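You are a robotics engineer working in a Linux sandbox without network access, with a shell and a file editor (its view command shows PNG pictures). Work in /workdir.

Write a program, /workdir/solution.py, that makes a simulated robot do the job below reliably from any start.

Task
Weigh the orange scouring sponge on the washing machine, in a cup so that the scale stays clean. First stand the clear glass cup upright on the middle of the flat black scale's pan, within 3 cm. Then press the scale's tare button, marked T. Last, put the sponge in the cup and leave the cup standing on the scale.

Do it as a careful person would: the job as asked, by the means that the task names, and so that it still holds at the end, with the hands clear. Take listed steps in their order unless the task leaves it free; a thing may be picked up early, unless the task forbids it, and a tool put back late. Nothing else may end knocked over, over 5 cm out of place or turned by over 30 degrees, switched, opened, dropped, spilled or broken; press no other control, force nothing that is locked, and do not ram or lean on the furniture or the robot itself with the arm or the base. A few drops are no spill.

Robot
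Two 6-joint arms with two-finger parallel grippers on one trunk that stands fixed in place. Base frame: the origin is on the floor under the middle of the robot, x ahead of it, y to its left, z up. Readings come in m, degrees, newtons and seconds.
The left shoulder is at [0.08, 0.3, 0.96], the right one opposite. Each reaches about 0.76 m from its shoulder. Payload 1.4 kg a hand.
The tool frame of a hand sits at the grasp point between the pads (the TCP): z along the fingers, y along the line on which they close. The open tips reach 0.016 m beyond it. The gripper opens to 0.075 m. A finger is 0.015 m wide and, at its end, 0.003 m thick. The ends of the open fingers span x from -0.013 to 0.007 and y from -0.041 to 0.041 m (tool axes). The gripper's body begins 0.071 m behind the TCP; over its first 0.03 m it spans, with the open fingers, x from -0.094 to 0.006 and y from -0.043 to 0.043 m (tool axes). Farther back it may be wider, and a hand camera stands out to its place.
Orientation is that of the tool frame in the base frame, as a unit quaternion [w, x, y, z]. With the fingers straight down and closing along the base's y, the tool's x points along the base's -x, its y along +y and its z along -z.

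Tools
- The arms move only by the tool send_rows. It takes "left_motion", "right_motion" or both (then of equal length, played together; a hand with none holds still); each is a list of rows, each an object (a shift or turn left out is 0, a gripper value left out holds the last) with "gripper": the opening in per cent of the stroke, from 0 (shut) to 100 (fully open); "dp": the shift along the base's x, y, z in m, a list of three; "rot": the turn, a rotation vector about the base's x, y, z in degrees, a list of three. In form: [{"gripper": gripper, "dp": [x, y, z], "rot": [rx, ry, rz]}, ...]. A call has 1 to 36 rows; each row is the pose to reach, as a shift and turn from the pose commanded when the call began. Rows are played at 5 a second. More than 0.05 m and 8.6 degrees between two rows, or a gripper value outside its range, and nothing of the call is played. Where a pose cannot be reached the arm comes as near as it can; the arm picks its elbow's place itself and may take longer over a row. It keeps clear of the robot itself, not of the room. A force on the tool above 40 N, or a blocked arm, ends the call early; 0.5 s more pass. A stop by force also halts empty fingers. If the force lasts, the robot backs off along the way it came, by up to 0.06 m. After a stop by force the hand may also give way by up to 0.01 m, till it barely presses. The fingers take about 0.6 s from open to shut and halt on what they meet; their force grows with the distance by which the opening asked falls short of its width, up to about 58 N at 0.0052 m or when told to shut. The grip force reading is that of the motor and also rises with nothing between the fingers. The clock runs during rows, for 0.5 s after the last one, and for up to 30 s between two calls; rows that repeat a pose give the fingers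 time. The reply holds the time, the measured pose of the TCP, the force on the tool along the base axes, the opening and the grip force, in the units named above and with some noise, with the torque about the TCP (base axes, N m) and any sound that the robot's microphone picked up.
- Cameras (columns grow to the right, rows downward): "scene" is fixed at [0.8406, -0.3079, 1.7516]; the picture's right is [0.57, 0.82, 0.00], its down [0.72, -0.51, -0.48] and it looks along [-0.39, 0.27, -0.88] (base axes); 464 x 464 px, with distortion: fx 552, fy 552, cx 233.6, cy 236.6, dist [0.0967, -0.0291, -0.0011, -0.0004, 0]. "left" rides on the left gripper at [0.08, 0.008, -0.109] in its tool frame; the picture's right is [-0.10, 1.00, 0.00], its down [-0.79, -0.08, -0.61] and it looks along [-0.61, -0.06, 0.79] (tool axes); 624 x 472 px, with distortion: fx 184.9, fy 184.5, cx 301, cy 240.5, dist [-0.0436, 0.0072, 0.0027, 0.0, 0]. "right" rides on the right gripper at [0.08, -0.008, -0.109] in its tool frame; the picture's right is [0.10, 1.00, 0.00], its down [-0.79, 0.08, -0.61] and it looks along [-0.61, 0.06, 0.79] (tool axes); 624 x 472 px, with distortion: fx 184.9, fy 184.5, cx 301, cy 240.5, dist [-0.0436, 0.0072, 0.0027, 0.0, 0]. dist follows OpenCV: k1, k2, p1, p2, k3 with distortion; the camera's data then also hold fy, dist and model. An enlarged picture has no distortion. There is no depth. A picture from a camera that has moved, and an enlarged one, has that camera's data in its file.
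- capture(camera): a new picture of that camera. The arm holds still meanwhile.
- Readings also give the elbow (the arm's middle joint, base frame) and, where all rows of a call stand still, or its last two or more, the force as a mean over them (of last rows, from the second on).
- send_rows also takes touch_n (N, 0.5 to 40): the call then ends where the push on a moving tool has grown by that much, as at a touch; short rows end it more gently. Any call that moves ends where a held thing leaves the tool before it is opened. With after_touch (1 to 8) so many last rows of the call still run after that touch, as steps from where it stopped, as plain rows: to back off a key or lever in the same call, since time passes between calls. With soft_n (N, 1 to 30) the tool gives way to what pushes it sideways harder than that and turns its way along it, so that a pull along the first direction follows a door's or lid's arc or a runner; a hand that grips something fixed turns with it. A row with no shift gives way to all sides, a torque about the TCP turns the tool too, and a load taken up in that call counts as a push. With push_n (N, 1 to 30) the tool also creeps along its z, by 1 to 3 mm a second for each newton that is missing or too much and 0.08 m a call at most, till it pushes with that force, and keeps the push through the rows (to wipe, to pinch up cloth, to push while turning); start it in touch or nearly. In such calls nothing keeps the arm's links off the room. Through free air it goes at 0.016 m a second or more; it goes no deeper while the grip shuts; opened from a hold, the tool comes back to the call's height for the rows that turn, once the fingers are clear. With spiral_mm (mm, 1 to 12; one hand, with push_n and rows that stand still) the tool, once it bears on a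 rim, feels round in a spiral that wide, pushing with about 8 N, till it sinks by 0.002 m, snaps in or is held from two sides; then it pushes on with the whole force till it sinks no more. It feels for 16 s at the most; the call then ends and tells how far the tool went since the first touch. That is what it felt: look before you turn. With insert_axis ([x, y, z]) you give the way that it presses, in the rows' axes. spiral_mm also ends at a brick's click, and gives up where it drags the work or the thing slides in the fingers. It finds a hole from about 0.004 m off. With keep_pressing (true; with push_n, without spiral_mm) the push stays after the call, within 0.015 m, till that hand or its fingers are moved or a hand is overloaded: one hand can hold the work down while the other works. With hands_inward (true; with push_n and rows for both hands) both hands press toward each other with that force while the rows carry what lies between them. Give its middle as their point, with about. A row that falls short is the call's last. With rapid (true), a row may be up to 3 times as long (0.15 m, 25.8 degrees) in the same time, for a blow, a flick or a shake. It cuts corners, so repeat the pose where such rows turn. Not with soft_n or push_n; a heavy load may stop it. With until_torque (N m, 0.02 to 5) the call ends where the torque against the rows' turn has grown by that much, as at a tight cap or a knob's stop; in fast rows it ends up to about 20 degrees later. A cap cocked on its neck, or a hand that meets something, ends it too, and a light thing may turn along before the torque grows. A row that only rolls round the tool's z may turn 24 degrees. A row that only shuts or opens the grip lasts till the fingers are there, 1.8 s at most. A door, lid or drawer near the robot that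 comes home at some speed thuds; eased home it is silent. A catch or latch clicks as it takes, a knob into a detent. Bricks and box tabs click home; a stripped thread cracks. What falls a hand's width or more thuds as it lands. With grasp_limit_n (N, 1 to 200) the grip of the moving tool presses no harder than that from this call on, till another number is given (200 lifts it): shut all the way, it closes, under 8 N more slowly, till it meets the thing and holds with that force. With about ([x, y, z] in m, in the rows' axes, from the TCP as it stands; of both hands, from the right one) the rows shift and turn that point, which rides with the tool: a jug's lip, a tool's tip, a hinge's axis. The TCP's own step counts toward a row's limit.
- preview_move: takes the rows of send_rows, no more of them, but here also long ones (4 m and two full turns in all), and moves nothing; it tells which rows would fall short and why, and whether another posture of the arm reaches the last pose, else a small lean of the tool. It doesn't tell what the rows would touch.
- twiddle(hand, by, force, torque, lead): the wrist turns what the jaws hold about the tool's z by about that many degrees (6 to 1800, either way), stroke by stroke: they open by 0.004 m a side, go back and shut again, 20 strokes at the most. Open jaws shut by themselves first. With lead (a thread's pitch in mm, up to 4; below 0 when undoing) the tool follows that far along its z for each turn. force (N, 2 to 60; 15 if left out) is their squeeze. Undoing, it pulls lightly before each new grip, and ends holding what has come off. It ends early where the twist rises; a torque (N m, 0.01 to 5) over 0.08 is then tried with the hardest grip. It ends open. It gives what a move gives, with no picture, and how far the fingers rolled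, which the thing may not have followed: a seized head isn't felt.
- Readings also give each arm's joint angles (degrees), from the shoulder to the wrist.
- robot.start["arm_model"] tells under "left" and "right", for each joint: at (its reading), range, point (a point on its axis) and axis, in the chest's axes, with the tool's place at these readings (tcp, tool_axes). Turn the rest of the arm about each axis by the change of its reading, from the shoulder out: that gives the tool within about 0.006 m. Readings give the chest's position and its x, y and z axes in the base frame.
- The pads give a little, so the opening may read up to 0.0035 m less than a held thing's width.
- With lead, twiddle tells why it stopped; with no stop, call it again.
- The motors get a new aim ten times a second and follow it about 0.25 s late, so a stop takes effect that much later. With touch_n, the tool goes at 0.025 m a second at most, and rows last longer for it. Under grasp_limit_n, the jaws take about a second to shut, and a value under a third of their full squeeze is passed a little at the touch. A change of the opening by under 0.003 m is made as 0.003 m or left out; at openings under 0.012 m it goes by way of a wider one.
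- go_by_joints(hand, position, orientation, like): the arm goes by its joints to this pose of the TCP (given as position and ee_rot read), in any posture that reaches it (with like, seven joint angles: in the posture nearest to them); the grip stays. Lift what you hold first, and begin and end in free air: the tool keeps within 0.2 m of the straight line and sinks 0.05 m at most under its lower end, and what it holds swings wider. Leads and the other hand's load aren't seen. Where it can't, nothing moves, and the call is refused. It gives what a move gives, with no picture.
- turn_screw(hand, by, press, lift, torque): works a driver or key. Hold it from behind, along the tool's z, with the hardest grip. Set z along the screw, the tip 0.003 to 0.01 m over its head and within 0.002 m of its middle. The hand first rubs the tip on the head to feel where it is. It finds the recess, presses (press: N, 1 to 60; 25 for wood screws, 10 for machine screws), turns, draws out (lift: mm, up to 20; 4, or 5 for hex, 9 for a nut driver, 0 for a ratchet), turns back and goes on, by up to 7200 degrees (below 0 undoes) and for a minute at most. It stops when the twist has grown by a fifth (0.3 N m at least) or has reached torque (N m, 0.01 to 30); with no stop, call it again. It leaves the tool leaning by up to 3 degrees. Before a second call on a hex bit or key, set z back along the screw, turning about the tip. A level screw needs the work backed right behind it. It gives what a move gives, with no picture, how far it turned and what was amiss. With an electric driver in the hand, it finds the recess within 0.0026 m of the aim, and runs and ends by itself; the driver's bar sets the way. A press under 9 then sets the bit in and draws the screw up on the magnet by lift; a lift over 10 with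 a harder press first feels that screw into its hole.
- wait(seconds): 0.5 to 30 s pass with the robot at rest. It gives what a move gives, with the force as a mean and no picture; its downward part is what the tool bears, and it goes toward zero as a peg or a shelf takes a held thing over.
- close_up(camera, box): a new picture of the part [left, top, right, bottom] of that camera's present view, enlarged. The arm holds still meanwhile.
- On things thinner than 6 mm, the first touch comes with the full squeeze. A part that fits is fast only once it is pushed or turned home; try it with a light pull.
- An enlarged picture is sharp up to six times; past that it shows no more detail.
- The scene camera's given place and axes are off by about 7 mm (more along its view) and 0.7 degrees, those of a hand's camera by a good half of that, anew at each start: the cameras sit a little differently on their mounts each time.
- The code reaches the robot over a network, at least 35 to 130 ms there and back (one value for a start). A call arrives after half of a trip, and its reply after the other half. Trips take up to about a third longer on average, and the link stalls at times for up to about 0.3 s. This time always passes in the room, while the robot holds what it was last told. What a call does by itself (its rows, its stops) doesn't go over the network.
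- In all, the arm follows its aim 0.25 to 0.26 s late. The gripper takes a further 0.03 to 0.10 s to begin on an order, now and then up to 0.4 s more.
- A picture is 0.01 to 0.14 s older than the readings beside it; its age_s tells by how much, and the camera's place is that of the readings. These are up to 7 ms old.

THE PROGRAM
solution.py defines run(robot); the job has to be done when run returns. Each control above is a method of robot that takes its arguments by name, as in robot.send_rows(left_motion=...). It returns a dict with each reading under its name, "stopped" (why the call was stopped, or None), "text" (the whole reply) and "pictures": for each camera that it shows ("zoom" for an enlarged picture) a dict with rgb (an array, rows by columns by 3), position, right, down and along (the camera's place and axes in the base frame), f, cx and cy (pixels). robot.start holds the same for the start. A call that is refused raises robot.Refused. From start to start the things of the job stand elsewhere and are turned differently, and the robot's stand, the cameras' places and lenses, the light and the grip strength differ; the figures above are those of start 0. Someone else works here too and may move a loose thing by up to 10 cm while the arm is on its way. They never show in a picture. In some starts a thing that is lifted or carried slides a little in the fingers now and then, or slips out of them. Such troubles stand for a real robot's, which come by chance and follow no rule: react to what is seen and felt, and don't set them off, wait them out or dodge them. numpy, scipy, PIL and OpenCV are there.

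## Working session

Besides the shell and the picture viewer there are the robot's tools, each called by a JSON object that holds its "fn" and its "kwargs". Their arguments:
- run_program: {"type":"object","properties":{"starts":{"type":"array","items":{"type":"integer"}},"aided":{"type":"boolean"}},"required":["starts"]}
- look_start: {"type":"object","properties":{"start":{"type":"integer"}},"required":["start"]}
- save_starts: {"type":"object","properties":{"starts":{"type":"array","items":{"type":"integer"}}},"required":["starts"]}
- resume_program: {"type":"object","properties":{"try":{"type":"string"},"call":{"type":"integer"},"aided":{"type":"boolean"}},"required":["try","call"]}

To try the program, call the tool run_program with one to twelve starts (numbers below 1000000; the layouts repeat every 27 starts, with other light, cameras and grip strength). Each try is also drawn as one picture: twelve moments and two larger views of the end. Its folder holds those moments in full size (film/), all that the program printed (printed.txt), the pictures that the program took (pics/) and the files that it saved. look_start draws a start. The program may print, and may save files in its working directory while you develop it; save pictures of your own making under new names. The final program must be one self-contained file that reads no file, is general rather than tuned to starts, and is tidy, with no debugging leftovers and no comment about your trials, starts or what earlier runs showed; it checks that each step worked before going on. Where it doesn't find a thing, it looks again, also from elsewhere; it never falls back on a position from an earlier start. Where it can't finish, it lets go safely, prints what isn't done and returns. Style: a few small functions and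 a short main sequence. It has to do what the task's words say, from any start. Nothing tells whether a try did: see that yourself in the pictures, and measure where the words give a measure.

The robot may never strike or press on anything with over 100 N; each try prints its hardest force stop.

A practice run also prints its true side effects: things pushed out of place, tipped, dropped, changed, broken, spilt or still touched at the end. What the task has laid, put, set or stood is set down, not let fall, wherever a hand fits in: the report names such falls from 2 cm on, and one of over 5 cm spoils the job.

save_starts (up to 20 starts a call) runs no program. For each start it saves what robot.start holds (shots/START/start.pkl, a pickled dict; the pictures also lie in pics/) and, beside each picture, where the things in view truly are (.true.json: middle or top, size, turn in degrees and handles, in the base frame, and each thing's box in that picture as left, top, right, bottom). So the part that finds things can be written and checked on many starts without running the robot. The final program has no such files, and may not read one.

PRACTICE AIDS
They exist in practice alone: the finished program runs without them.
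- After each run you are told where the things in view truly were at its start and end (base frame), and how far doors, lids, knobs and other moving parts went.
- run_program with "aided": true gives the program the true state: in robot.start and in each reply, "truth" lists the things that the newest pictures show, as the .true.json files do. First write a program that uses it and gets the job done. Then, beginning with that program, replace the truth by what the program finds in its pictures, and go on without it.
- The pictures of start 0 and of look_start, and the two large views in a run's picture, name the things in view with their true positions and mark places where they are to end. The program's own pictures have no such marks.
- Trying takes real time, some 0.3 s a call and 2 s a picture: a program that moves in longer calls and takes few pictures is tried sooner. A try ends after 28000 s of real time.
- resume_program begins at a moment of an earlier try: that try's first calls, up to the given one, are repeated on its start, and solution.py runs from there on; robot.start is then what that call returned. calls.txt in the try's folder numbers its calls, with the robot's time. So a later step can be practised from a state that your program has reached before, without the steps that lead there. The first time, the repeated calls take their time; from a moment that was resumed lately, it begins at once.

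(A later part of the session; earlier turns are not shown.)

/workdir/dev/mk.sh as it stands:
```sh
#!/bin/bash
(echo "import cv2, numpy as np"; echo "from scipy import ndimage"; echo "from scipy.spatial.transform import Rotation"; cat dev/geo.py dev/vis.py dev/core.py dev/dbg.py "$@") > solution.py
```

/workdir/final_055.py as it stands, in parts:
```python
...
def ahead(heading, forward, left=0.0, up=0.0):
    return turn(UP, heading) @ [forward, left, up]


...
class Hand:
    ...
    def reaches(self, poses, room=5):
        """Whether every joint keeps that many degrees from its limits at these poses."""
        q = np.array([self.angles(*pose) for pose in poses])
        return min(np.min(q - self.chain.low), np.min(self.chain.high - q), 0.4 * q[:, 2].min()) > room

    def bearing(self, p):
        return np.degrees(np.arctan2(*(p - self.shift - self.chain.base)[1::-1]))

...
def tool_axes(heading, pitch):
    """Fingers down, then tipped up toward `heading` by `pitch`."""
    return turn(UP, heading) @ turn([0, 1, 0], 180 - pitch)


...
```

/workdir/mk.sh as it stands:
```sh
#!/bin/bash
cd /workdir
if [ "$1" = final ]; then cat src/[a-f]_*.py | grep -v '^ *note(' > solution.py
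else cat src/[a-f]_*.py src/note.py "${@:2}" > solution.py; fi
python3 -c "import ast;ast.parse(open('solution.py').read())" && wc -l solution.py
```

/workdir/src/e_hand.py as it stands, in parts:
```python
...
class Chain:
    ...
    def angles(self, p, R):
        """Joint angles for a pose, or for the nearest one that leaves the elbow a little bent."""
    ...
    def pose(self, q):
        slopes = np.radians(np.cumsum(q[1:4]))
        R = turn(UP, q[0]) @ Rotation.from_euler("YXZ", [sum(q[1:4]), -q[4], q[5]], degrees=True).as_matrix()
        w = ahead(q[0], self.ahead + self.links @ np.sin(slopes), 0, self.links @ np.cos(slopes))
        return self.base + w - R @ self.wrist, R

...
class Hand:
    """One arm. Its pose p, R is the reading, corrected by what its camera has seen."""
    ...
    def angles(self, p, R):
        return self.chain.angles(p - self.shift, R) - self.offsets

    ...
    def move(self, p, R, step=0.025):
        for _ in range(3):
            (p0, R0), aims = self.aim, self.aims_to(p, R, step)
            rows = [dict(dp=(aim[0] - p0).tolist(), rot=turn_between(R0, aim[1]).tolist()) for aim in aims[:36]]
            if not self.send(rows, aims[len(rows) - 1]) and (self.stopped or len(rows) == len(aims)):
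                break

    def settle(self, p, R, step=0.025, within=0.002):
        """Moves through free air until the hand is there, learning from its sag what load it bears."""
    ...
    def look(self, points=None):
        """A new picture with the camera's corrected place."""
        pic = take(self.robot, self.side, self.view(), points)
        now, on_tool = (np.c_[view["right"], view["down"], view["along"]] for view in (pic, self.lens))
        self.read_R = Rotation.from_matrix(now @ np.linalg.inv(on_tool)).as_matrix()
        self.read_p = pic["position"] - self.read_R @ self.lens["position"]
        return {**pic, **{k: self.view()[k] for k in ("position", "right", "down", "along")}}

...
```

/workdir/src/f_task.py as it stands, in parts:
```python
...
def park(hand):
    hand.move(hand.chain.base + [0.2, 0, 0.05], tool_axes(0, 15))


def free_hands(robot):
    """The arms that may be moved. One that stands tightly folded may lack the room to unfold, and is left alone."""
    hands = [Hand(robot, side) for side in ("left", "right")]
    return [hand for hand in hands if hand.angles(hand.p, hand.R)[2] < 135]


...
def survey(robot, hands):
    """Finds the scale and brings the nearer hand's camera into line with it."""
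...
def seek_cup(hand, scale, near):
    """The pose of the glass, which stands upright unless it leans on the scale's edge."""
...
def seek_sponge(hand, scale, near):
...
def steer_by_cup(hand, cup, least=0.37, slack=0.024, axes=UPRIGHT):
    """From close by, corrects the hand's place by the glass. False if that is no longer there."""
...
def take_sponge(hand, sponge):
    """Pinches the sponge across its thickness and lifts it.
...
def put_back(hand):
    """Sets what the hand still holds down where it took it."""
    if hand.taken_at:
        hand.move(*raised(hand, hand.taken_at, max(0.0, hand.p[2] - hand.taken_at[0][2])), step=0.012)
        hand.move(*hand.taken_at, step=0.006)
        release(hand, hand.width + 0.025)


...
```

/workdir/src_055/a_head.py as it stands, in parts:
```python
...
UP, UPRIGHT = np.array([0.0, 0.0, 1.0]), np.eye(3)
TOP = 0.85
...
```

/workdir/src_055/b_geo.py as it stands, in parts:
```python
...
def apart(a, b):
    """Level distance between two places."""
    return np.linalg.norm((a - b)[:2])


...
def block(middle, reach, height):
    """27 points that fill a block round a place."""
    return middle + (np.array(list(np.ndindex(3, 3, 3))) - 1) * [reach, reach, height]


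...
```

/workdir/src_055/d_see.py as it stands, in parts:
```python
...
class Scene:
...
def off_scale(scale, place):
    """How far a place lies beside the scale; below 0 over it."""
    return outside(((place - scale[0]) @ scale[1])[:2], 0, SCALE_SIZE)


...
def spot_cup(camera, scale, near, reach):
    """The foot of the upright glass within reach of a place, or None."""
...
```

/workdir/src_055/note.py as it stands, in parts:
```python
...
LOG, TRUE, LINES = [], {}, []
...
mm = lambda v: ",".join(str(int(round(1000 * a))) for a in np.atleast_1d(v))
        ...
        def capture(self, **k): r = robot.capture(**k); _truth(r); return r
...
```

View /workdir/dev/m.png

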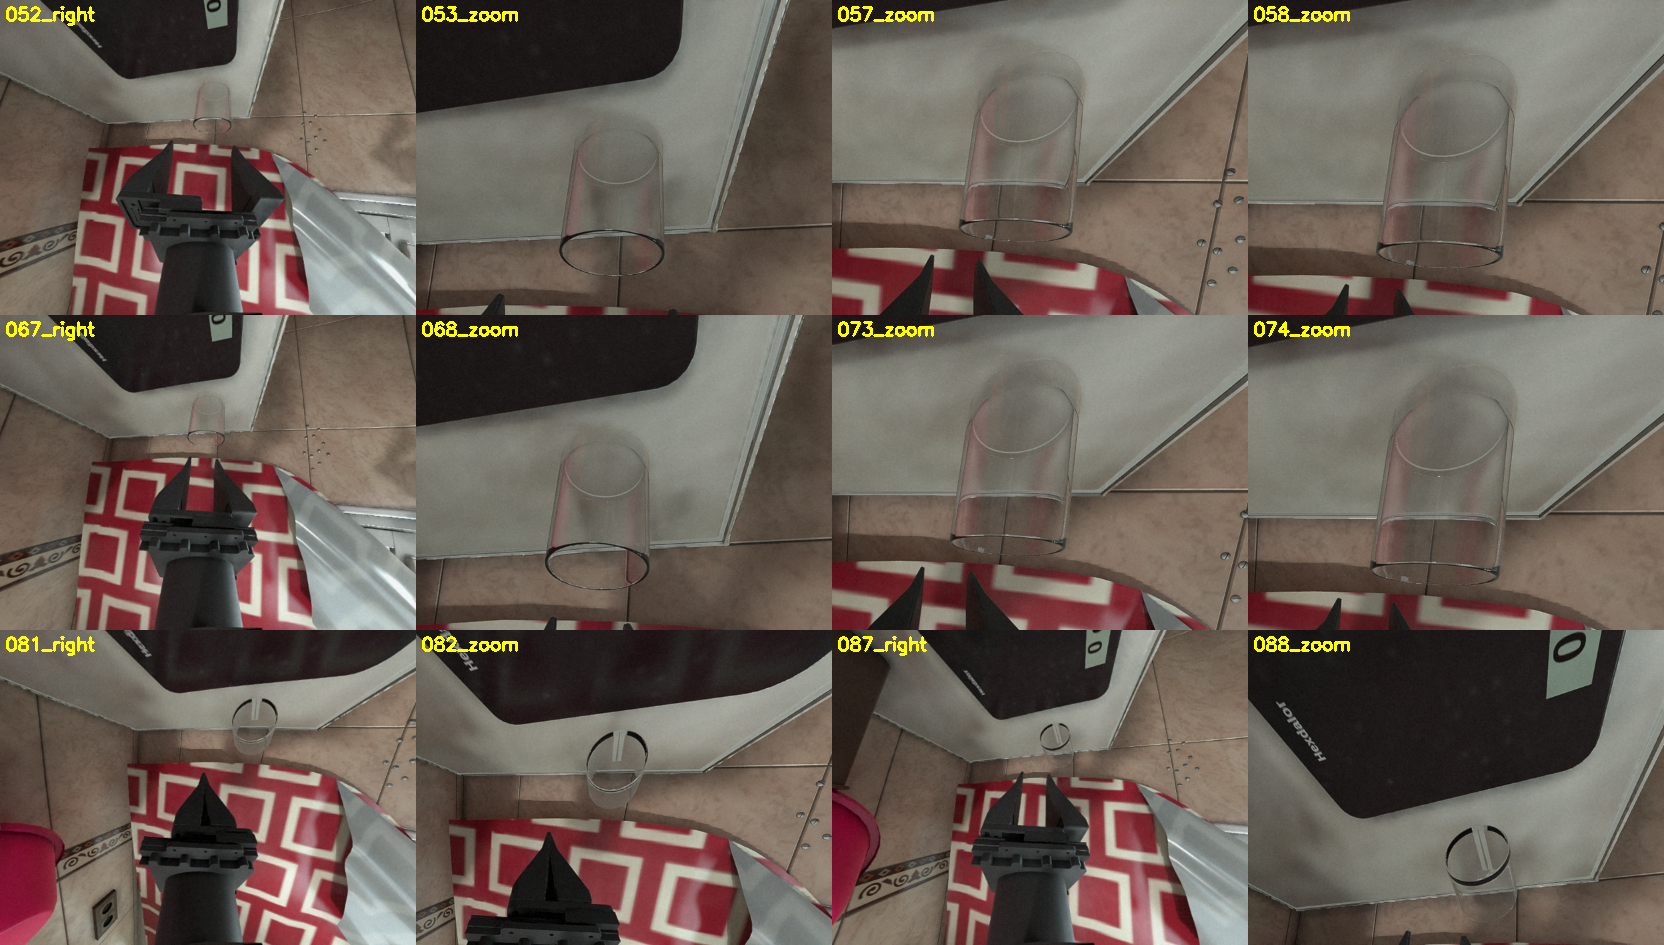

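```bash
cd /workdir && python3 - <<'E'
import pickle,json,numpy as np
from PIL import Image
for n in (10,37,14,19):
    s=pickle.load(open(f'shots/{n}/start.pkl','rb'))
    p=s['pictures']['scene']; print(n,{k:np.round(p[k],3).tolist() for k in ('position','along')}, s['left_joint angles'])
ims=[Image.fromarray(pickle.load(open(f'shots/{n}/start.pkl','rb'))['pictures']['scene']['rgb']).resize((696,696)) for n in (10,14)]
W=Image.new('RGB',(1392,696)); [W.paste(im,(696*i,0)) for i,im in enumerate(ims)]; W.save('dev/m.png')
E
cat src/note.py | head -60; sed -n 1,60p runs/031_start10/printed.txt | cut -c1-200 | head -20
```

```text
10 {'position': [0.308, -0.476, 1.726], 'along': [0.085, 0.691, -0.718]} [0.3, -43.8, 0.0, 170.2, -4.3, 90.0, 0.0]
37 {'position': [0.343, -0.479, 1.73], 'along': [0.037, 0.685, -0.728]} [0.3, -43.9, 0.0, 170.2, -4.2, 90.0, 0.0]
14 {'position': [0.796, -0.659, 1.494], 'along': [-0.301, 0.845, -0.443]} [0.2, 26.7, 0.0, 93.2, 59.8, 89.6, -0.2]
19 {'position': [0.659, -0.47, 1.744], 'along': [-0.174, 0.694, -0.699]} [0.0, 26.6, 0.0, 93.3, 59.9, 90.4, -0.3]


import pickle
LOG, TRUE, LINES = [], {}, []
VERBOSE = ()
mm = lambda v: ",".join(str(int(round(1000 * a))) for a in np.atleast_1d(v))
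def _truth(reply):
    for t in reply.get("truth") or []:
        if not (t["name"] == "tumbler" and "top" in t): TRUE[t["name"]] = t
_take = take
def take(robot, camera, view, points=None):
    class Spy:
        def capture(self, **k): r = robot.capture(**k); _truth(r); return r
        def close_up(self, **k): r = robot.close_up(**k); _truth(r); return r
    return _take(Spy(), camera, view, points)
def say(*a):
    LINES.append(" ".join(map(str, a))); open("notes.txt", "w").write("\n".join(LINES) + "\n")
def note(tag, pic, cam, place=None, *vals):
    if tag == "reply":
        _truth(pic); cam.last = pic
        if hasattr(cam, "aim"):
            qa, qm = cam.chain.angles(*cam.aim), cam.chain.angles(cam.read_p, cam.read_R); cup = TRUE.get("tumbler")
            open("trace.txt", "a").write(f"{len(LINES)} t{pic.get('clock')} p {mm(cam.p)} p-aim {mm(cam.read_p - cam.aim[0])} load {mm(cam.load)} dq {np.round(qm - qa, 1)} q {np.round(qm)} J {pic[cam.side + '_joint angles']} w {mm(cam.width)}\n")
        if pic.get("stopped") or pic.get("heard"): say("   !", pic.get("clock"), str(pic.get("stopped"))[:70], pic.get("heard"), "w", mm(cam.width))
        return
    ish = isinstance(cam, Hand); out = [tag, "H" if ish else "S", *[round(float(v), 2) for v in vals]]
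    cup, sp, bk = TRUE.get("tumbler"), TRUE.get("scouring sponge"), TRUE.get("soap basket")
    if tag == "cup": out += ["at", mm(place)] + (["err", mm(place + [0, 0, 0.046] - cup["centre"]), "tilt", cup["tilt"]] if cup else [])
    elif tag == "sponge": out += ["at", mm(place)] + (["err", mm(place - [0, 0, 0.032] - sp["centre"])] if sp else [])
    elif tag == "scale": out += ["at", mm(place)]
    elif place is not None: out += ["off", mm(cam.p - place), "w", mm(cam.width), "g", cam.last[cam.side + "_grasp_force"], "F", np.round(cam.last[cam.side + "_wrist_force"]), "L", mm(cam.load)]
    if sp and cup and tag in ("held", "into", "poke", "fill", "turn"):
        A = turn(UP, cam.bearing(np.array(cup["centre"]))) if ish else np.eye(3); rim = np.array(cup["centre"]) + [0, 0, 0.046]
        out += ["| sp", mm(A.T @ (sp["centre"] - rim)), "top", mm(sp["top_z"] - rim[2]), "cup", mm(cup["centre"]), cup["tilt"]]
    if sp and bk and tag in ("sdown", "slift"):
        out += ["| sp-tcp", mm(cam.R.T @ (sp["centre"] - cam.p)), "bk", mm(bk["centre"]), bk["yaw"]]
    say(*out)
    if pic is not None:
        LOG.append(dict(tag=tag, pic={**pic, "rgb": cv2.imencode(".png", pic["rgb"])[1]}, truth=dict(TRUE), place=place, vals=vals, **(dict(p=cam.p, R=cam.R, width=cam.width) if ish else {})))
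_run = run
def run(robot):
    try: _run(robot)
    finally: pickle.dump(LOG, open("log.pkl", "wb"))
Not done: the glass is not to be seen standing upright
```

View /workdir/dev/m.png

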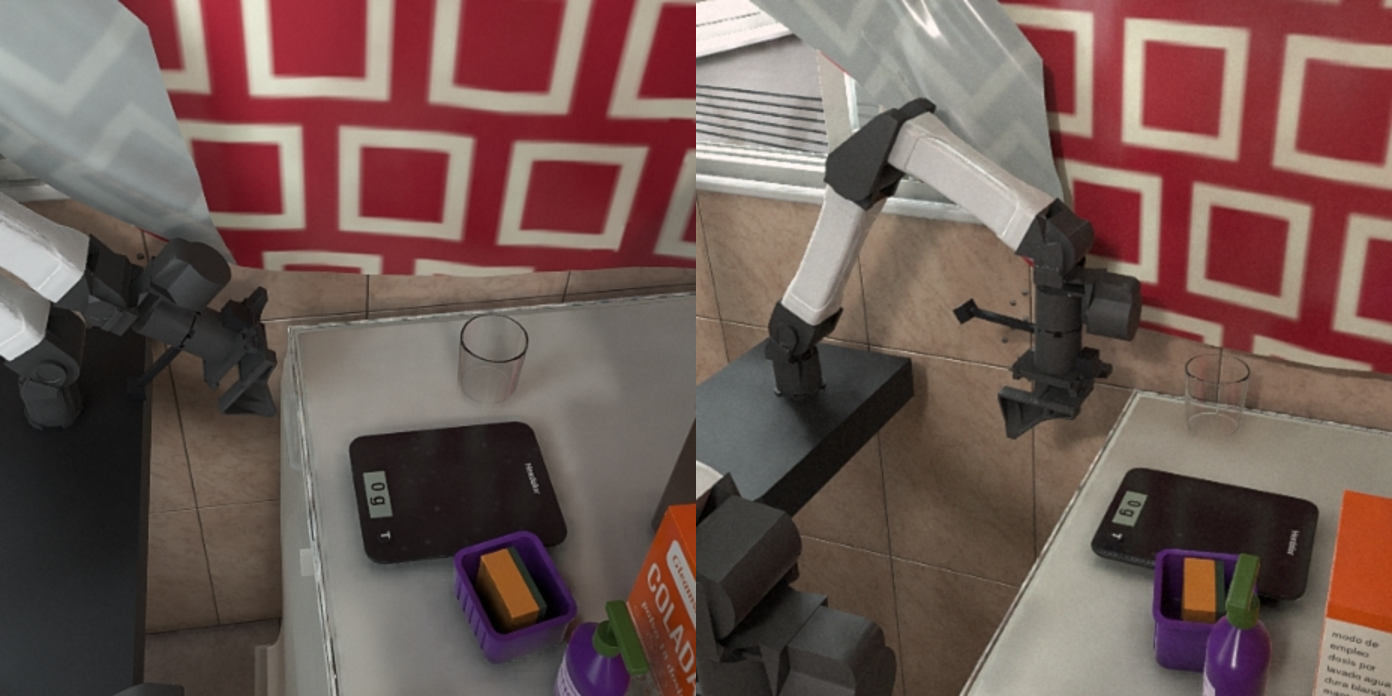

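```bash
cd /workdir && cat > dev/e22.py <<'E'

def _run(robot):
    hand = Hand(robot, "left")
    def go(j1, j2, j3, slope, swing=0.0):
        q = np.array([j1, j2, j3, slope - j2 - j3, swing, 0.0])
        hand.move(*hand.chain.pose(q), step=0.012)
        got = hand.angles(hand.p, hand.R)
        print(np.round(q[:4]), "miss", np.round(got - q, 1)[:5], "p", mm(hand.p), "elbow", mm(hand.last["left_elbow"]), np.round(hand.last["left_wrist_force"]), (hand.stopped or "")[:30])
        return abs(got - q)[:3].max() < 2.2
    for j1 in (6, 14, 24):
        go(0, -44, 162, 105)
        if not go(j1, -44, 162, 105):
            break
        for j2 in range(-40, 6, 4):
            if not go(j1, j2, 162, 105):
                break
        robot.capture(camera="scene")
        go(j1, -44, 162, 105)
E
bash mk.sh dbg dev/e22.py
```

```text
1086 solution.py
```

{"fn": "run_program", "kwargs": {"starts": [10], "aided": true}}

```text
start 10: the program ran to its end; ended at 4 s after 2 calls; force stops 0; side effects: none; picture: runs/056_start10/film.png
truly, at the start (base frame, m): tumbler middle [0.584, 0.273, 0.896], turned 127.0 degrees; kitchen scale pan top [0.528, 0.12, 0.868], turned -90.0 degrees; kitchen scale tare button middle [0.424, 0.065, 0.869], slid to -0.0 (shut 0.0, open 0.002); scouring sponge middle [0.534, -0.027, 0.884]; tumbler top [0.584, 0.273, 0.862], turned 127.0 degrees; detergent drawer middle [0.407, 0.303, 0.767], slid to -0.0 (shut 0.0, open 0.13); washing machine start button middle [0.353, -0.145, 0.776], slid to -0.0 (shut 0.0, open 0.004); washing machine programme dial middle [0.349, 0.105, 0.768], turned to 0.0 degrees (shut 0.0, open 300.0); hand soap bottle middle [0.58, -0.128, 0.922], turned -90.0 degrees; kitchen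 scale middle [0.51, 0.12, 0.859], turned -90.0 degrees; hand soap pump middle [0.58, -0.146, 1.025], slid to -0.0 (shut 0.0, open 0.013); soap basket middle [0.535, -0.028, 0.88], turned -78.0 degrees; washing powder box middle [0.667, -0.122, 0.956], turned -90.0 degrees
truly, at the end (base frame, m): tumbler middle [0.584, 0.273, 0.896], turned 127.0 degrees; kitchen scale pan top [0.528, 0.12, 0.868], turned -90.0 degrees; kitchen scale tare button middle [0.424, 0.065, 0.869], slid to -0.0 (shut 0.0, open 0.002); scouring sponge middle [0.534, -0.027, 0.884]; tumbler top [0.584, 0.273, 0.862], turned 127.0 degrees; detergent drawer middle [0.407, 0.303, 0.767], slid to -0.0 (shut 0.0, open 0.13); washing machine start button middle [0.353, -0.145, 0.776], slid to -0.0 (shut 0.0, open 0.004); hand soap bottle middle [0.58, -0.128, 0.922], turned -90.0 degrees; kitchen scale middle [0.51, 0.12, 0.859], turned -90.0 degrees; washing machine programme dial middle [0.349, 0.105, 0.768], turned to 0.0 degrees (shut 0.0, open 300.0); hand soap pump middle [0.58, -0.146, 1.025], slid to -0.0 (shut 0.0, open 0.013); soap basket middle [0.535, -0.028, 0.88], turned -78.0 degrees; washing powder box middle [0.667, -0.122, 0.956], turned -90.0 degrees
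truly, parts that move: kitchen scale tare button slides from 0 (shut) to 2 (open) mm: -0 at the start, -0 to -0 on the way, -0 at the end; detergent drawer slides from 0 (shut) to 130 (open) mm: -0 at the start, -0 to -0 on the way, -0 at the end; washing machine start button slides from 0 (shut) to 4 (open) mm: -0 at the start, -0 to -0 on the way, -0 at the end; washing machine programme dial turns from 0 (shut) to 300 (open) degrees: 0 at the start, 0 to 0 on the way, 0 at the end; hand soap pump slides from 0 (shut) to 13 (open) mm: -0 at the start, -0 to -0 on the way, -0 at the end
[  0. -44. 162. -13.] miss [-0.1  0.4 -2.8  0.2  0.3] p 350,300,946 elbow -102,300,1151 [1. 0. 0.] 
[  6. -44. 162. -13.] miss [ 0.3  0.7 -2.8 -0.5 -0.4] p 350,331,948 elbow -100,283,1152 [ 2.  0. -2.]
```

```bash
cd /workdir && sed -i 's/162, 105/156, 100/g; s/abs(got - q)\[:3\].max() < 2.2/abs(got - q)[:2].max() < 2.2/' dev/e22.py && bash mk.sh dbg dev/e22.py
```

```text
1086 solution.py
```

{"fn": "run_program", "kwargs": {"starts": [10], "aided": true}}

```text
start 10: the program ran to its end; ended at 17 s after 10 calls; force stops 1, the hardest at 40 N; side effects: none; picture: runs/057_start10/film.png
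truly, at the start (base frame, m): tumbler middle [0.584, 0.273, 0.896], turned 127.0 degrees; kitchen scale pan top [0.528, 0.12, 0.868], turned -90.0 degrees; kitchen scale tare button middle [0.424, 0.065, 0.869], slid to -0.0 (shut 0.0, open 0.002); scouring sponge middle [0.534, -0.027, 0.884]; tumbler top [0.584, 0.273, 0.862], turned 127.0 degrees; detergent drawer middle [0.407, 0.303, 0.767], slid to -0.0 (shut 0.0, open 0.13); washing machine start button middle [0.353, -0.145, 0.776], slid to -0.0 (shut 0.0, open 0.004); washing machine programme dial middle [0.349, 0.105, 0.768], turned to 0.0 degrees (shut 0.0, open 300.0); hand soap bottle middle [0.58, -0.128, 0.922], turned -90.0 degrees; kitchen scale middle [0.51, 0.12, 0.859], turned -90.0 degrees; hand soap pump middle [0.58, -0.146, 1.025], slid to -0.0 (shut 0.0, open 0.013); soap basket middle [0.535, -0.028, 0.88], turned -78.0 degrees; washing powder box middle [0.667, -0.122, 0.956], turned -90.0 degrees
truly, at the end (base frame, m): tumbler middle [0.584, 0.273, 0.896], turned 127.0 degrees; kitchen scale pan top [0.528, 0.12, 0.868], turned -90.0 degrees; kitchen scale tare button middle [0.424, 0.065, 0.869], slid to -0.0 (shut 0.0, open 0.002); scouring sponge middle [0.534, -0.027, 0.884]; tumbler top [0.584, 0.273, 0.862], turned 127.0 degrees; detergent drawer middle [0.407, 0.303, 0.767], slid to -0.0 (shut 0.0, open 0.13); washing machine start button middle [0.353, -0.145, 0.776], slid to -0.0 (shut 0.0, open 0.004); hand soap bottle middle [0.58, -0.128, 0.922], turned -90.0 degrees; hand soap pump middle [0.58, -0.146, 1.025], slid to -0.0 (shut 0.0, open 0.013); kitchen scale middle [0.51, 0.12, 0.859], turned -90.0 degrees; washing machine programme dial middle [0.349, 0.105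, 0.768], turned to 0.0 degrees (shut 0.0, open 300.0); soap basket middle [0.535, -0.028, 0.88], turned -78.0 degrees; washing powder box middle [0.667, -0.122, 0.956], turned -90.0 degrees
truly, parts that move: kitchen scale tare button slides from 0 (shut) to 2 (open) mm: -0 at the start, -0 to -0 on the way, -0 at the end; detergent drawer slides from 0 (shut) to 130 (open) mm: -0 at the start, -0 to -0 on the way, -0 at the end; washing machine start button slides from 0 (shut) to 4 (open) mm: -0 at the start, -0 to -0 on the way, -0 at the end; washing machine programme dial turns from 0 (shut) to 300 (open) degrees: 0 at the start, 0 to 0 on the way, 0 at the end; hand soap pump slides from 0 (shut) to 13 (open) mm: -0 at the start, -0 to -0 on the way, -0 at the end
[  0. -44. 156. -12.] miss [-0.3  0.8 -0.3 -0.2  0.4] p 361,299,970 elbow -101,300,1153 [1. 1. 2.] 
[  6. -44. 156. -12.] miss [-0.1  0.1  0.6 -0.5 -0.1] p 357,330,967 elbow -102,283,1151 [-2. -1. -0.] 
[  6. -40. 156. -16.] miss [-0.2  0.1 -0.  -0.1  0.2] p 365,331,967 elbow -88,285,1163 [-3.  1. -1.] 
[  6. -36. 156. -20.] miss [-0.1  0.3  0.3  0.   0.2] p 370,332,959 elbow -73,286,1174 [ 2. -1. -5.] 
[  6. -32. 156. -24.] miss [ 0.3 -1.7  0.7 -0.2 -0. ] p 374,334,962 elbow -66,286,1180 [-13.  -1.   6.] 
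[  6. -28. 156. -28.] miss [ 0.5 -6.   0.5 -0.3  0.3] p 380,337,982 elbow -67,286,1179 [-6.  0.  5.] stopped in row 5 (left hand): 
[  6. -44. 156. -12.] miss [-0.2  0.5  0.5 -0.5 -0.1] p 357,330,965 elbow -101,284,1151 [-3.  0.  1.] 
[  0. -44. 156. -12.] miss [-0.1  1.3  0.4 -0.8 -0.3] p 360,298,964 elbow -99,300,1154 [-3.  2.  2.] 
[ 14. -44. 156. -12.] miss [-2.5  1.2  0.7 -1.  -0.5] p 353,358,963 elbow -96,268,1154 [  3. -17.   2.]
```

```bash
cd /workdir
grep -n "note(" src/f_*.py | head -40; cat dev/sum.py | head -30; python3 - <<'E'
import pickle,numpy as np,runpy
g=runpy.run_path('/workdir/final_055.py')
class R: start=pickle.load(open('/workdir/shots/10/start.pkl','rb'))
h=g['Hand'](R,'right'); tool_axes=g['tool_axes']; ahead=g['ahead']
cup=np.array([.584,.273,.85]); b=h.bearing(cup); print(b,g['apart'](cup,h.chain.base))
for z in (.93,.945,.96):
  for pitch in (60,65,70,75):
    out=[]
    for sw in (0,10,20):
        for back in np.arange(0,.12,.001):
            p=np.r_[cup[:2],z]+ahead(b+sw,-back,-0.066)
            if h.reaches([(p,tool_axes(b+sw,pitch))],4): break
        out.append(round(back*1000))
    print(z,pitch,out,'lowest',round(g['lowest'](tool_axes(b,pitch)),3))
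E
```

```text
142:    note("drag", None, hand, hand.p, np.degrees(np.arccos(-hand.R[2, 2])), 1000 * hand.width, 1000 * hand.p[2], 1000 * apart(hand.p, hand.chain.base), 1000 * hand.shift[2])
186:        note("drag2", None, hand, cup)
211:        note("nudge", None, hand, pose(pitch, -0.022)[0], pitch, 1000 * way)
213:        note("nudge", hand.look(), hand, pose(pitch, way)[0], pitch)
228:    note("rim", None, hand, grip[0], pitch)
234:        note("lift", None, hand, lift[0])
237:        note("carry", None, hand, np.r_[p[:2], lift[0][2]])
246:        note("down", None, hand, p)
249:        note("down", None, hand, p)
292:        note("press", None, hand, pose(pitch, 0)[0], pitch)
330:    note("sentry", None, hand, pose(pitch, 1)[0], pitch)
332:    note("sdown", hand.look(block(top, 0.05, 0.04)), hand, pose(pitch)[0], pitch, radial - along)
336:    note("sgrip", None, hand, pose(pitch)[0])
338:    note("slift", hand.look(block(hand.p - 0.02 * UP, 0.05, 0.05)), hand, None)
366:    note("held", None, hand, p, taken, pitch)
368:    note("held", None, hand, pose(pitch, 0.036)[0])
370:    note("into", hand.look(block(cup + CUP_HEIGHT * UP, 0.06, 0.06)), hand, pose(pitch, -0.008)[0])
391:    note("turn", None, hand, grip(pitch)[0], pitch, by)
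394:    note("turn", None, hand, turned(17, 0.008)[0])
396:    note("turn", None, hand, turned(by, 0.006)[0])
398:    note("turn", hand.look(block(cup + CUP_HEIGHT * UP, 0.06, 0.06)), hand, turned(by, 0.044)[0])
413:        note("poke", hand.look(block(cup + CUP_HEIGHT * UP, 0.06, 0.06)), hand, pose(-0.006)[0])
import sys,glob,re,numpy as np
# compact view of runs: tag sequence, stops, side contact
for d in sorted(glob.glob(f'/workdir/runs/{sys.argv[1]}_start*'),key=lambda d:int(d.split('start')[-1])):
    try: L=open(d+'/notes.txt').read().splitlines()
    except Exception: print(d,'no notes'); continue
    out=[]
    for l in L:
        w=l.split()
        if w[0]=='!': out.append('['+('click' if 'click' in l else 'thud' if 'thud' in l else ('left%s'%w[-1]) if 'left the' in l else 'BLOCK' if 'blocked' in l else l[4:60])+']')
        elif w[0]=='cup' and float(w[2])<.48: out.append('c'+w[2][1:])
        elif w[0]=='locate' and float(w[2])<.62: out.append('L'+w[2][1:])
        elif w[0]=='mount' and float(w[2])<.75: out.append('M'+w[2][1:])
        elif w[0]=='sponge' and (float(w[2])<.8 or float(w[3])<.7): out.append(f's{w[1]}{w[2]}/{w[3]}')
        elif w[0]=='rim': out.append(f'rim{w[2][:-2]}w{w[6]}')
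        elif w[0] in('drag','drag2','carry','press','sgrip','poke','cups'): out.append(w[0])
        elif w[0] in('into','turn') and '|' in l: out.append(w[0][0]+'('+l.split('| sp ')[1].split()[0]+')'+('' if w[-1]=='0' else 'T'+w[-1]))
        elif w[0] in('into','turn'): out.append(w[0][0])
        elif w[0]=='fill': out.append(f'fill{w[2]}/{w[3]}')
    print(d.split('_')[-1],' '.join(out))
47.567971317949436 0.7764758978873716
0.93 60 [77, 98, 119] lowest 0.902
0.93 65 [59, 80, 116] lowest 0.915
0.93 70 [44, 64, 98] lowest 0.928
0.93 75 [31, 51, 82] lowest 0.94
0.945 60 [81, 103, 119] lowest 0.902
0.945 65 [63, 84, 119] lowest 0.915
0.945 70 [47, 68, 101] lowest 0.928
0.945 75 [33, 53, 85] lowest 0.94
0.96 60 [85, 108, 119] lowest 0.902
0.96 65 [67, 89, 119] lowest 0.915
0.96 70 [51, 71, 106] lowest 0.928
0.96 75 [36, 56, 89] lowest 0.94
```

```bash
cd /workdir && cat > dev/e23.py <<'E'

def tell(tag, hand):
    pic = hand.look(block(hand.p + 0.03 * hand.R[:, 2] - 0.02 * UP, 0.08, 0.06))
    c, s = TRUE["tumbler"], TRUE["scouring sponge"]
    print(tag, "cup", mm(c["centre"]), "r", mm(apart(np.array(c["centre"]), hand.chain.base)), "tilt", c["tilt"], "tcp", mm(hand.p), "sp-tcp", mm(hand.R.T @ (s["centre"] - hand.p)), "sp", mm(s["centre"]), s["tilt"], s["yaw"], "w", mm(hand.width), "shift", mm(hand.shift))


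def roll_nearer(hand, scale, cup):
    heading = hand.bearing(cup)
    side = min((-1, 1), key=lambda side: abs(off_scale(scale, cup + ahead(heading, -0.02, -0.035 * side)) - 0.07))

    def pose(back, aside, up=0.0):
        return np.r_[cup[:2], TOP + 0.097] + ahead(heading, -back, side * aside, up), tool_axes(heading, 73)
    grip = take_sponge(hand, seek_sponge(hand, scale, None))
    print("side", side, grip)
    if grip:
        shift = hand.shift.copy()
        hand.move(*pose(0.13, 0.07, 0.07), step=0.015)
        hand.settle(*pose(0.07, 0.07, 0.03), step=0.012, within=0.003)
        tell("pre", hand)
        if steer_by_cup(hand, cup):
            hand.settle(*pose(0.038, 0.07), step=0.008)
            tell("beside", hand)
            hand.move(*pose(0.038, 0.053), step=0.004)
            tell("touch", hand)
            hand.move(*pose(0.058, 0.035), step=0.003)
            tell("half", hand)
            hand.move(*pose(0.078, 0.017), step=0.003)
            tell("full", hand)
            hand.move(*pose(0.1, 0.04), step=0.008)
        hand.move(*pose(0.13, 0.07, 0.07), step=0.015)
        tell("out", hand)
        hand.shift = shift
        put_back(hand)
        tell("back", hand)


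def _run(robot):
    hands = free_hands(robot)
    for hand in hands:
        park(hand)
    hand, scale = survey(robot, hands)
    cup = spot_cup(Scene(robot), scale, scale[0], 0.33)
    for _ in range(2):
        cup, axes = seek_cup(hand, scale, cup)
        roll_nearer(hand, scale, cup)
    park(hand)
E
bash mk.sh dbg dev/e23.py
```

```text
1115 solution.py
```

{"fn": "run_program", "kwargs": {"starts": [10,37], "aided": true}}

```text
start 10: the program crashed; ended at 55 s after 34 calls; force stops 0; side effects: old sponge is still touched; picture: runs/058_start10/film.png
truly, at the start (base frame, m): tumbler middle [0.584, 0.273, 0.896], turned 127.0 degrees; kitchen scale pan top [0.528, 0.12, 0.868], turned -90.0 degrees; kitchen scale tare button middle [0.424, 0.065, 0.869], slid to -0.0 (shut 0.0, open 0.002); scouring sponge middle [0.534, -0.027, 0.884]; tumbler top [0.584, 0.273, 0.862], turned 127.0 degrees; detergent drawer middle [0.407, 0.303, 0.767], slid to -0.0 (shut 0.0, open 0.13); washing machine start button middle [0.353, -0.145, 0.776], slid to -0.0 (shut 0.0, open 0.004); washing machine programme dial middle [0.349, 0.105, 0.768], turned to 0.0 degrees (shut 0.0, open 300.0); hand soap bottle middle [0.58, -0.128, 0.922], turned -90.0 degrees; kitchen scale middle [0.51, 0.12, 0.859], turned -90.0 degrees; hand soap pump middle [0.58, -0.146, 1.025], slid to -0.0 (shut 0.0, open 0.013); soap basket middle [0.535, -0.028, 0.88], turned -78.0 degrees; washing powder box middle [0.667, -0.122, 0.956], turned -90.0 degrees
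truly, at the end (base frame, m): tumbler middle [0.584, 0.273, 0.896], turned 127.0 degrees; kitchen scale pan top [0.528, 0.12, 0.868], turned -90.0 degrees; kitchen scale tare button middle [0.424, 0.065, 0.869], slid to -0.0 (shut 0.0, open 0.002); scouring sponge middle [0.596, 0.182, 0.951]; tumbler top [0.584, 0.273, 0.862], turned 127.0 degrees; detergent drawer middle [0.407, 0.303, 0.767], slid to -0.0 (shut 0.0, open 0.13); kitchen scale middle [0.51, 0.12, 0.859], turned -90.0 degrees; washing machine programme dial middle [0.349, 0.105, 0.768], turned to 0.0 degrees (shut 0.0, open 300.0); soap basket middle [0.534, -0.028, 0.88], turned -78.0 degrees; washing powder box middle [0.667, -0.122, 0.956], turned -90.0 degrees; hand soap bottle middle [0.58, -0.128, 0.923], turned -90.0 degrees; rag box middle [0.815, -0.035, 0.951], turned -90.0 degrees; hand soap pump middle [0.58, -0.146, 1.025], slid to -0.0 (shut 0.0, open 0.013); large basin middle [0.801, -0.036, 1.213], turned -90.0 degrees
truly, parts that move: kitchen scale tare button slides from 0 (shut) to 2 (open) mm: -0 at the start, -0 to -0 on the way, -0 at the end; detergent drawer slides from 0 (shut) to 130 (open) mm: -0 at the start, -0 to -0 on the way, -0 at the end; washing machine start button slides from 0 (shut) to 4 (open) mm: -0 at the start, -0 to -0 on the way, -0 at the end; washing machine programme dial turns from 0 (shut) to 300 (open) degrees: 0 at the start, 0 to 0 on the way, 0 at the end; hand soap pump slides from 0 (shut) to 13 (open) mm: -0 at the start, -0 to -0 on the way, -0 at the end
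side -1 (43, array([0.06425443, 0.        , 0.01629173]))
Traceback (most recent call last):
  File "solution.py", line 1067, in run
    try: _run(robot)
         ~~~~^^^^^^^
  File "solution.py", line 1114, in _run
    roll_nearer(hand, scale, cup)
    ~~~~~~~~~~~^^^^^^^^^^^^^^^^^^
  File "solution.py", line 1088, in roll_nearer
    tell("pre", hand)
    ~~~~^^^^^^^^^^^^^
  File "solution.py", line 1073, in tell
    print(tag, "cup", mm(c["centre"]), "r", mm(apart(np.array(c["centre"]), hand.chain.base)), "tilt", c["tilt"], "tcp", mm(hand.p), "sp-tcp", mm(hand.R.T @ (s["centre"] - hand.p)), "sp", mm(s["centre"]), s["tilt"], s["yaw"], "w", mm(hand.width), "shift", mm(hand.shift))
                                                                                                                                                                                                             ~^^^^^^^^
KeyError: 'tilt'

start 37: the program crashed; ended at 50 s after 31 calls; force stops 0; side effects: old sponge is still touched; picture: runs/058_start37/film.png
truly, at the start (base frame, m): tumbler middle [0.584, 0.273, 0.896], turned 127.0 degrees; kitchen scale pan top [0.528, 0.12, 0.868], turned -90.0 degrees; kitchen scale tare button middle [0.424, 0.065, 0.869], slid to -0.0 (shut 0.0, open 0.002); scouring sponge middle [0.534, -0.027, 0.884]; tumbler top [0.584, 0.273, 0.862], turned 127.0 degrees; detergent drawer middle [0.407, 0.303, 0.767], slid to -0.0 (shut 0.0, open 0.13); washing machine start button middle [0.353, -0.145, 0.776], slid to -0.0 (shut 0.0, open 0.004); washing machine programme dial middle [0.349, 0.105, 0.768], turned to 0.0 degrees (shut 0.0, open 300.0); hand soap bottle middle [0.58, -0.128, 0.922], turned -90.0 degrees; kitchen scale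 middle [0.51, 0.12, 0.859], turned -90.0 degrees; hand soap pump middle [0.58, -0.146, 1.025], slid to -0.0 (shut 0.0, open 0.013); soap basket middle [0.535, -0.028, 0.88], turned -78.0 degrees; washing powder box middle [0.667, -0.122, 0.956], turned -90.0 degrees
truly, at the end (base frame, m): tumbler middle [0.584, 0.273, 0.896], turned 127.0 degrees; kitchen scale pan top [0.528, 0.12, 0.868], turned -90.0 degrees; kitchen scale tare button middle [0.424, 0.065, 0.869], slid to -0.0 (shut 0.0, open 0.002); scouring sponge middle [0.592, 0.175, 0.953]; tumbler top [0.584, 0.273, 0.862], turned 127.0 degrees; detergent drawer middle [0.407, 0.303, 0.767], slid to -0.0 (shut 0.0, open 0.13); kitchen scale middle [0.51, 0.12, 0.859], turned -90.0 degrees; washing machine programme dial middle [0.349, 0.105, 0.768], turned to 0.0 degrees (shut 0.0, open 300.0); soap basket middle [0.533, -0.028, 0.88], turned -79.0 degrees; washing powder box middle [0.667, -0.122, 0.956], turned -90.0 degrees; hand soap bottle middle [0.58, -0.128, 0.923], turned -90.0 degrees; rag box middle [0.815, -0.035, 0.951], turned -90.0 degrees; hand soap pump middle [0.58, -0.146, 1.025], slid to -0.0 (shut 0.0, open 0.013); large basin middle [0.801, -0.036, 1.213], turned -90.0 degrees
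truly, parts that move: kitchen scale tare button slides from 0 (shut) to 2 (open) mm: -0 at the start, -0 to -0 on the way, -0 at the end; detergent drawer slides from 0 (shut) to 130 (open) mm: -0 at the start, -0 to -0 on the way, -0 at the end; washing machine start button slides from 0 (shut) to 4 (open) mm: -0 at the start, -0 to -0 on the way, -0 at the end; washing machine programme dial turns from 0 (shut) to 300 (open) degrees: 0 at the start, 0 to 0 on the way, 0 at the end; hand soap pump slides from 0 (shut) to 13 (open) mm: -0 at the start, -0 to -0 on the way, -0 at the end
side -1 (42, array([0.06200208, 0.        , 0.01515042]))
Traceback (most recent call last):
  File "solution.py", line 1067, in run
    try: _run(robot)
         ~~~~^^^^^^^
  File "solution.py", line 1114, in _run
    roll_nearer(hand, scale, cup)
    ~~~~~~~~~~~^^^^^^^^^^^^^^^^^^
  File "solution.py", line 1088, in roll_nearer
    tell("pre", hand)
    ~~~~^^^^^^^^^^^^^
  File "solution.py", line 1073, in tell
    print(tag, "cup", mm(c["centre"]), "r", mm(apart(np.array(c["centre"]), hand.chain.base)), "tilt", c["tilt"], "tcp", mm(hand.p), "sp-tcp", mm(hand.R.T @ (s["centre"] - hand.p)), "sp", mm(s["centre"]), s["tilt"], s["yaw"], "w", mm(hand.width), "shift", mm(hand.shift))
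                                                                                                                                                                                                             ~^^^^^^^^
KeyError: 'tilt'
```

```bash
cd /workdir && sed -i 's/s\["tilt"\], s\["yaw"\]/mm(s["top_z"])/' dev/e23.py && bash mk.sh dbg dev/e23.py
```

```text
1115 solution.py
```

{"fn": "run_program", "kwargs": {"starts": [10,37], "aided": true}}

```text
start 10: the program ran to its end; ended at 162 s after 95 calls; force stops 0; side effects: none; picture: runs/059_start10/film.png
truly, at the start (base frame, m): tumbler middle [0.584, 0.273, 0.896], turned 127.0 degrees; kitchen scale pan top [0.528, 0.12, 0.868], turned -90.0 degrees; kitchen scale tare button middle [0.424, 0.065, 0.869], slid to -0.0 (shut 0.0, open 0.002); scouring sponge middle [0.534, -0.027, 0.884]; tumbler top [0.584, 0.273, 0.862], turned 127.0 degrees; detergent drawer middle [0.407, 0.303, 0.767], slid to -0.0 (shut 0.0, open 0.13); washing machine start button middle [0.353, -0.145, 0.776], slid to -0.0 (shut 0.0, open 0.004); washing machine programme dial middle [0.349, 0.105, 0.768], turned to 0.0 degrees (shut 0.0, open 300.0); hand soap bottle middle [0.58, -0.128, 0.922], turned -90.0 degrees; kitchen scale middle [0.51, 0.12, 0.859], turned -90.0 degrees; hand soap pump middle [0.58, -0.146, 1.025], slid to -0.0 (shut 0.0, open 0.013); soap basket middle [0.535, -0.028, 0.88], turned -78.0 degrees; washing powder box middle [0.667, -0.122, 0.956], turned -90.0 degrees
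truly, at the end (base frame, m): tumbler middle [0.559, 0.293, 0.896], turned 108.0 degrees; kitchen scale pan top [0.528, 0.12, 0.868], turned -90.0 degrees; kitchen scale tare button middle [0.424, 0.065, 0.869], slid to -0.0 (shut 0.0, open 0.002); scouring sponge middle [0.541, -0.026, 0.884]; tumbler top [0.559, 0.293, 0.862], turned 108.0 degrees; detergent drawer middle [0.407, 0.303, 0.767], slid to -0.0 (shut 0.0, open 0.13); washing machine programme dial middle [0.349, 0.105, 0.768], turned to 0.0 degrees (shut 0.0, open 300.0); kitchen scale middle [0.51, 0.12, 0.859], turned -90.0 degrees; washing machine start button middle [0.353, -0.145, 0.776], slid to -0.0 (shut 0.0, open 0.004); hand soap pump middle [0.58, -0.146, 1.025], slid to -0.0 (shut 0.0, open 0.013); hand soap bottle middle [0.58, -0.128, 0.923], turned -90.0 degrees; soap basket middle [0.537, -0.027, 0.88], turned -77.0 degrees; washing powder box middle [0.667, -0.122, 0.956], turned -90.0 degrees
truly, parts that move: kitchen scale tare button slides from 0 (shut) to 2 (open) mm: -0 at the start, -0 to -0 on the way, -0 at the end; detergent drawer slides from 0 (shut) to 130 (open) mm: -0 at the start, -0 to -0 on the way, -0 at the end; washing machine start button slides from 0 (shut) to 4 (open) mm: -0 at the start, -0 to -0 on the way, -0 at the end; washing machine programme dial turns from 0 (shut) to 300 (open) degrees: 0 at the start, 0 to 0 on the way, 0 at the end; hand soap pump slides from 0 (shut) to 13 (open) mm: -0 at the start, -0 to -0 on the way, -0 at the end
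side -1 (43, array([0.0641331 , 0.        , 0.01743233]))
pre cup 584,273,896 r 776 tilt 0 tcp 577,186,974 sp-tcp 19,-17,16 sp 596,181,951 994 w 18 shift -28,11,0
beside cup 584,273,896 r 776 tilt 0 tcp 592,205,945 sp-tcp 20,-23,15 sp 614,196,922 964 w 18 shift -25,16,-4
touch cup 584,273,896 r 776 tilt 0 tcp 581,218,953 sp-tcp 20,-25,15 sp 606,207,929 972 w 18 shift -25,16,-4
half cup 579,278,896 r 777 tilt 0 tcp 563,215,946 sp-tcp 17,-21,10 sp 581,204,927 970 w 18 shift -25,16,-4
full cup 575,282,896 r 777 tilt 0 tcp 533,215,943 sp-tcp 17,-19,10 sp 550,205,924 967 w 18 shift -25,16,-4
out cup 575,282,896 r 777 tilt 0 tcp 537,144,1022 sp-tcp 15,-15,10 sp 552,138,1005 1048 w 18 shift -25,16,-4
back cup 575,282,896 r 777 tilt 0 tcp 512,-18,960 sp-tcp 55,-25,53 sp 537,-25,884 914 w 44 shift -28,11,0
side -1 (36, array([0.06317567, 0.        , 0.02569714]))
pre cup 575,282,896 r 777 tilt 0 tcp 567,193,978 sp-tcp 17,-16,22 sp 590,194,955 1000 w 18 shift -28,11,0
beside cup 575,282,896 r 777 tilt 0 tcp 580,213,935 sp-tcp 19,-24,23 sp 609,209,910 954 w 18 shift -28,14,-3
touch cup 575,282,896 r 777 tilt 0 tcp 570,223,938 sp-tcp 19,-25,22 sp 599,217,913 957 w 18 shift -28,14,-3
half cup 565,289,896 r 776 tilt 0 tcp 550,223,945 sp-tcp 16,-21,19 sp 575,218,924 969 w 18 shift -28,14,-3
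full cup 559,293,896 r 775 tilt 0 tcp 524,221,944 sp-tcp 16,-22,18 sp 549,215,924 969 w 18 shift -28,14,-3
out cup 559,293,896 r 775 tilt 0 tcp 526,150,1023 sp-tcp 14,-17,19 sp 548,149,1005 1050 w 18 shift -28,14,-3
back cup 559,293,896 r 775 tilt 0 tcp 517,-20,953 sp-tcp 39,-24,57 sp 541,-26,884 914 w 44 shift -28,11,0

start 37: the program ran to its end; ended at 165 s after 96 calls; force stops 0; side effects: none; picture: runs/059_start37/film.png
truly, at the start (base frame, m): tumbler middle [0.584, 0.273, 0.896], turned 127.0 degrees; kitchen scale pan top [0.528, 0.12, 0.868], turned -90.0 degrees; kitchen scale tare button middle [0.424, 0.065, 0.869], slid to -0.0 (shut 0.0, open 0.002); scouring sponge middle [0.534, -0.027, 0.884]; tumbler top [0.584, 0.273, 0.862], turned 127.0 degrees; detergent drawer middle [0.407, 0.303, 0.767], slid to -0.0 (shut 0.0, open 0.13); washing machine start button middle [0.353, -0.145, 0.776], slid to -0.0 (shut 0.0, open 0.004); washing machine programme dial middle [0.349, 0.105, 0.768], turned to 0.0 degrees (shut 0.0, open 300.0); hand soap bottle middle [0.58, -0.128, 0.922], turned -90.0 degrees; kitchen scale middle [0.51, 0.12, 0.859], turned -90.0 degrees; hand soap pump middle [0.58, -0.146, 1.025], slid to -0.0 (shut 0.0, open 0.013); soap basket middle [0.535, -0.028, 0.88], turned -78.0 degrees; washing powder box middle [0.667, -0.122, 0.956], turned -90.0 degrees
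truly, at the end (base frame, m): tumbler middle [0.565, 0.291, 0.896], turned 113.0 degrees; kitchen scale pan top [0.528, 0.12, 0.868], turned -90.0 degrees; kitchen scale tare button middle [0.424, 0.065, 0.869], slid to -0.0 (shut 0.0, open 0.002); scouring sponge middle [0.54, -0.026, 0.884]; tumbler top [0.565, 0.291, 0.862], turned 113.0 degrees; detergent drawer middle [0.407, 0.303, 0.767], slid to -0.0 (shut 0.0, open 0.13); washing machine programme dial middle [0.349, 0.105, 0.768], turned to 0.0 degrees (shut 0.0, open 300.0); kitchen scale middle [0.51, 0.12, 0.859], turned -90.0 degrees; washing machine start button middle [0.353, -0.145, 0.776], slid to -0.0 (shut 0.0, open 0.004); hand soap pump middle [0.58, -0.146, 1.025], slid to -0.0 (shut 0.0, open 0.013); hand soap bottle middle [0.58, -0.128, 0.923], turned -90.0 degrees; soap basket middle [0.536, -0.027, 0.88], turned -77.0 degrees; washing powder box middle [0.667, -0.122, 0.956], turned -90.0 degrees
truly, parts that move: kitchen scale tare button slides from 0 (shut) to 2 (open) mm: -0 at the start, -0 to -0 on the way, -0 at the end; detergent drawer slides from 0 (shut) to 130 (open) mm: -0 at the start, -0 to -0 on the way, -0 at the end; washing machine start button slides from 0 (shut) to 4 (open) mm: -0 at the start, -0 to -0 on the way, -0 at the end; washing machine programme dial turns from 0 (shut) to 300 (open) degrees: 0 at the start, 0 to 0 on the way, 0 at the end; hand soap pump slides from 0 (shut) to 13 (open) mm: -0 at the start, -0 to -0 on the way, -0 at the end
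side -1 (42, array([0.06083159, 0.        , 0.01480418]))
pre cup 584,273,896 r 776 tilt 0 tcp 576,168,974 sp-tcp 15,-6,21 sp 592,175,954 996 w 19 shift -25,0,2
beside cup 584,273,896 r 776 tilt 0 tcp 591,185,937 sp-tcp 17,-11,30 sp 615,194,911 953 w 19 shift -27,-3,1
touch cup 584,273,896 r 776 tilt 0 tcp 581,199,945 sp-tcp 17,-10,31 sp 605,209,920 963 w 19 shift -27,-3,1
half cup 578,279,896 r 777 tilt 0 tcp 562,198,937 sp-tcp 14,-7,24 sp 580,206,916 959 w 19 shift -27,-3,1
full cup 578,281,896 r 778 tilt 0 tcp 534,197,940 sp-tcp 14,-7,24 sp 552,205,919 962 w 19 shift -27,-3,1
out cup 578,281,896 r 778 tilt 0 tcp 535,125,1018 sp-tcp 12,-4,25 sp 552,137,1000 1042 w 19 shift -27,-3,1
back cup 578,281,896 r 778 tilt 0 tcp 515,-33,954 sp-tcp 41,-19,58 sp 535,-27,884 914 w 44 shift -25,0,2
side -1 (35, array([0.06306519, 0.        , 0.02533018]))
pre cup 578,281,896 r 778 tilt 0 tcp 572,175,975 sp-tcp 14,-5,28 sp 591,188,953 997 w 19 shift -26,0,1
beside cup 578,281,896 r 778 tilt 0 tcp 589,198,943 sp-tcp 18,-11,30 sp 613,207,917 962 w 19 shift -24,3,0
touch cup 578,281,896 r 778 tilt 0 tcp 579,210,962 sp-tcp 16,-15,31 sp 608,218,938 982 w 19 shift -24,3,0
half cup 569,287,896 r 777 tilt 0 tcp 558,206,947 sp-tcp 13,-9,25 sp 579,214,927 972 w 19 shift -24,3,0
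full cup 565,291,896 r 777 tilt 0 tcp 530,204,946 sp-tcp 14,-8,25 sp 550,212,926 971 w 19 shift -24,3,0
out cup 565,291,896 r 777 tilt 0 tcp 531,133,1022 sp-tcp 11,-4,25 sp 549,145,1004 1048 w 19 shift -24,3,0
back cup 565,291,896 r 777 tilt 0 tcp 519,-33,954 sp-tcp 29,-17,65 sp 540,-26,884 914 w 44 shift -26,0,1
```

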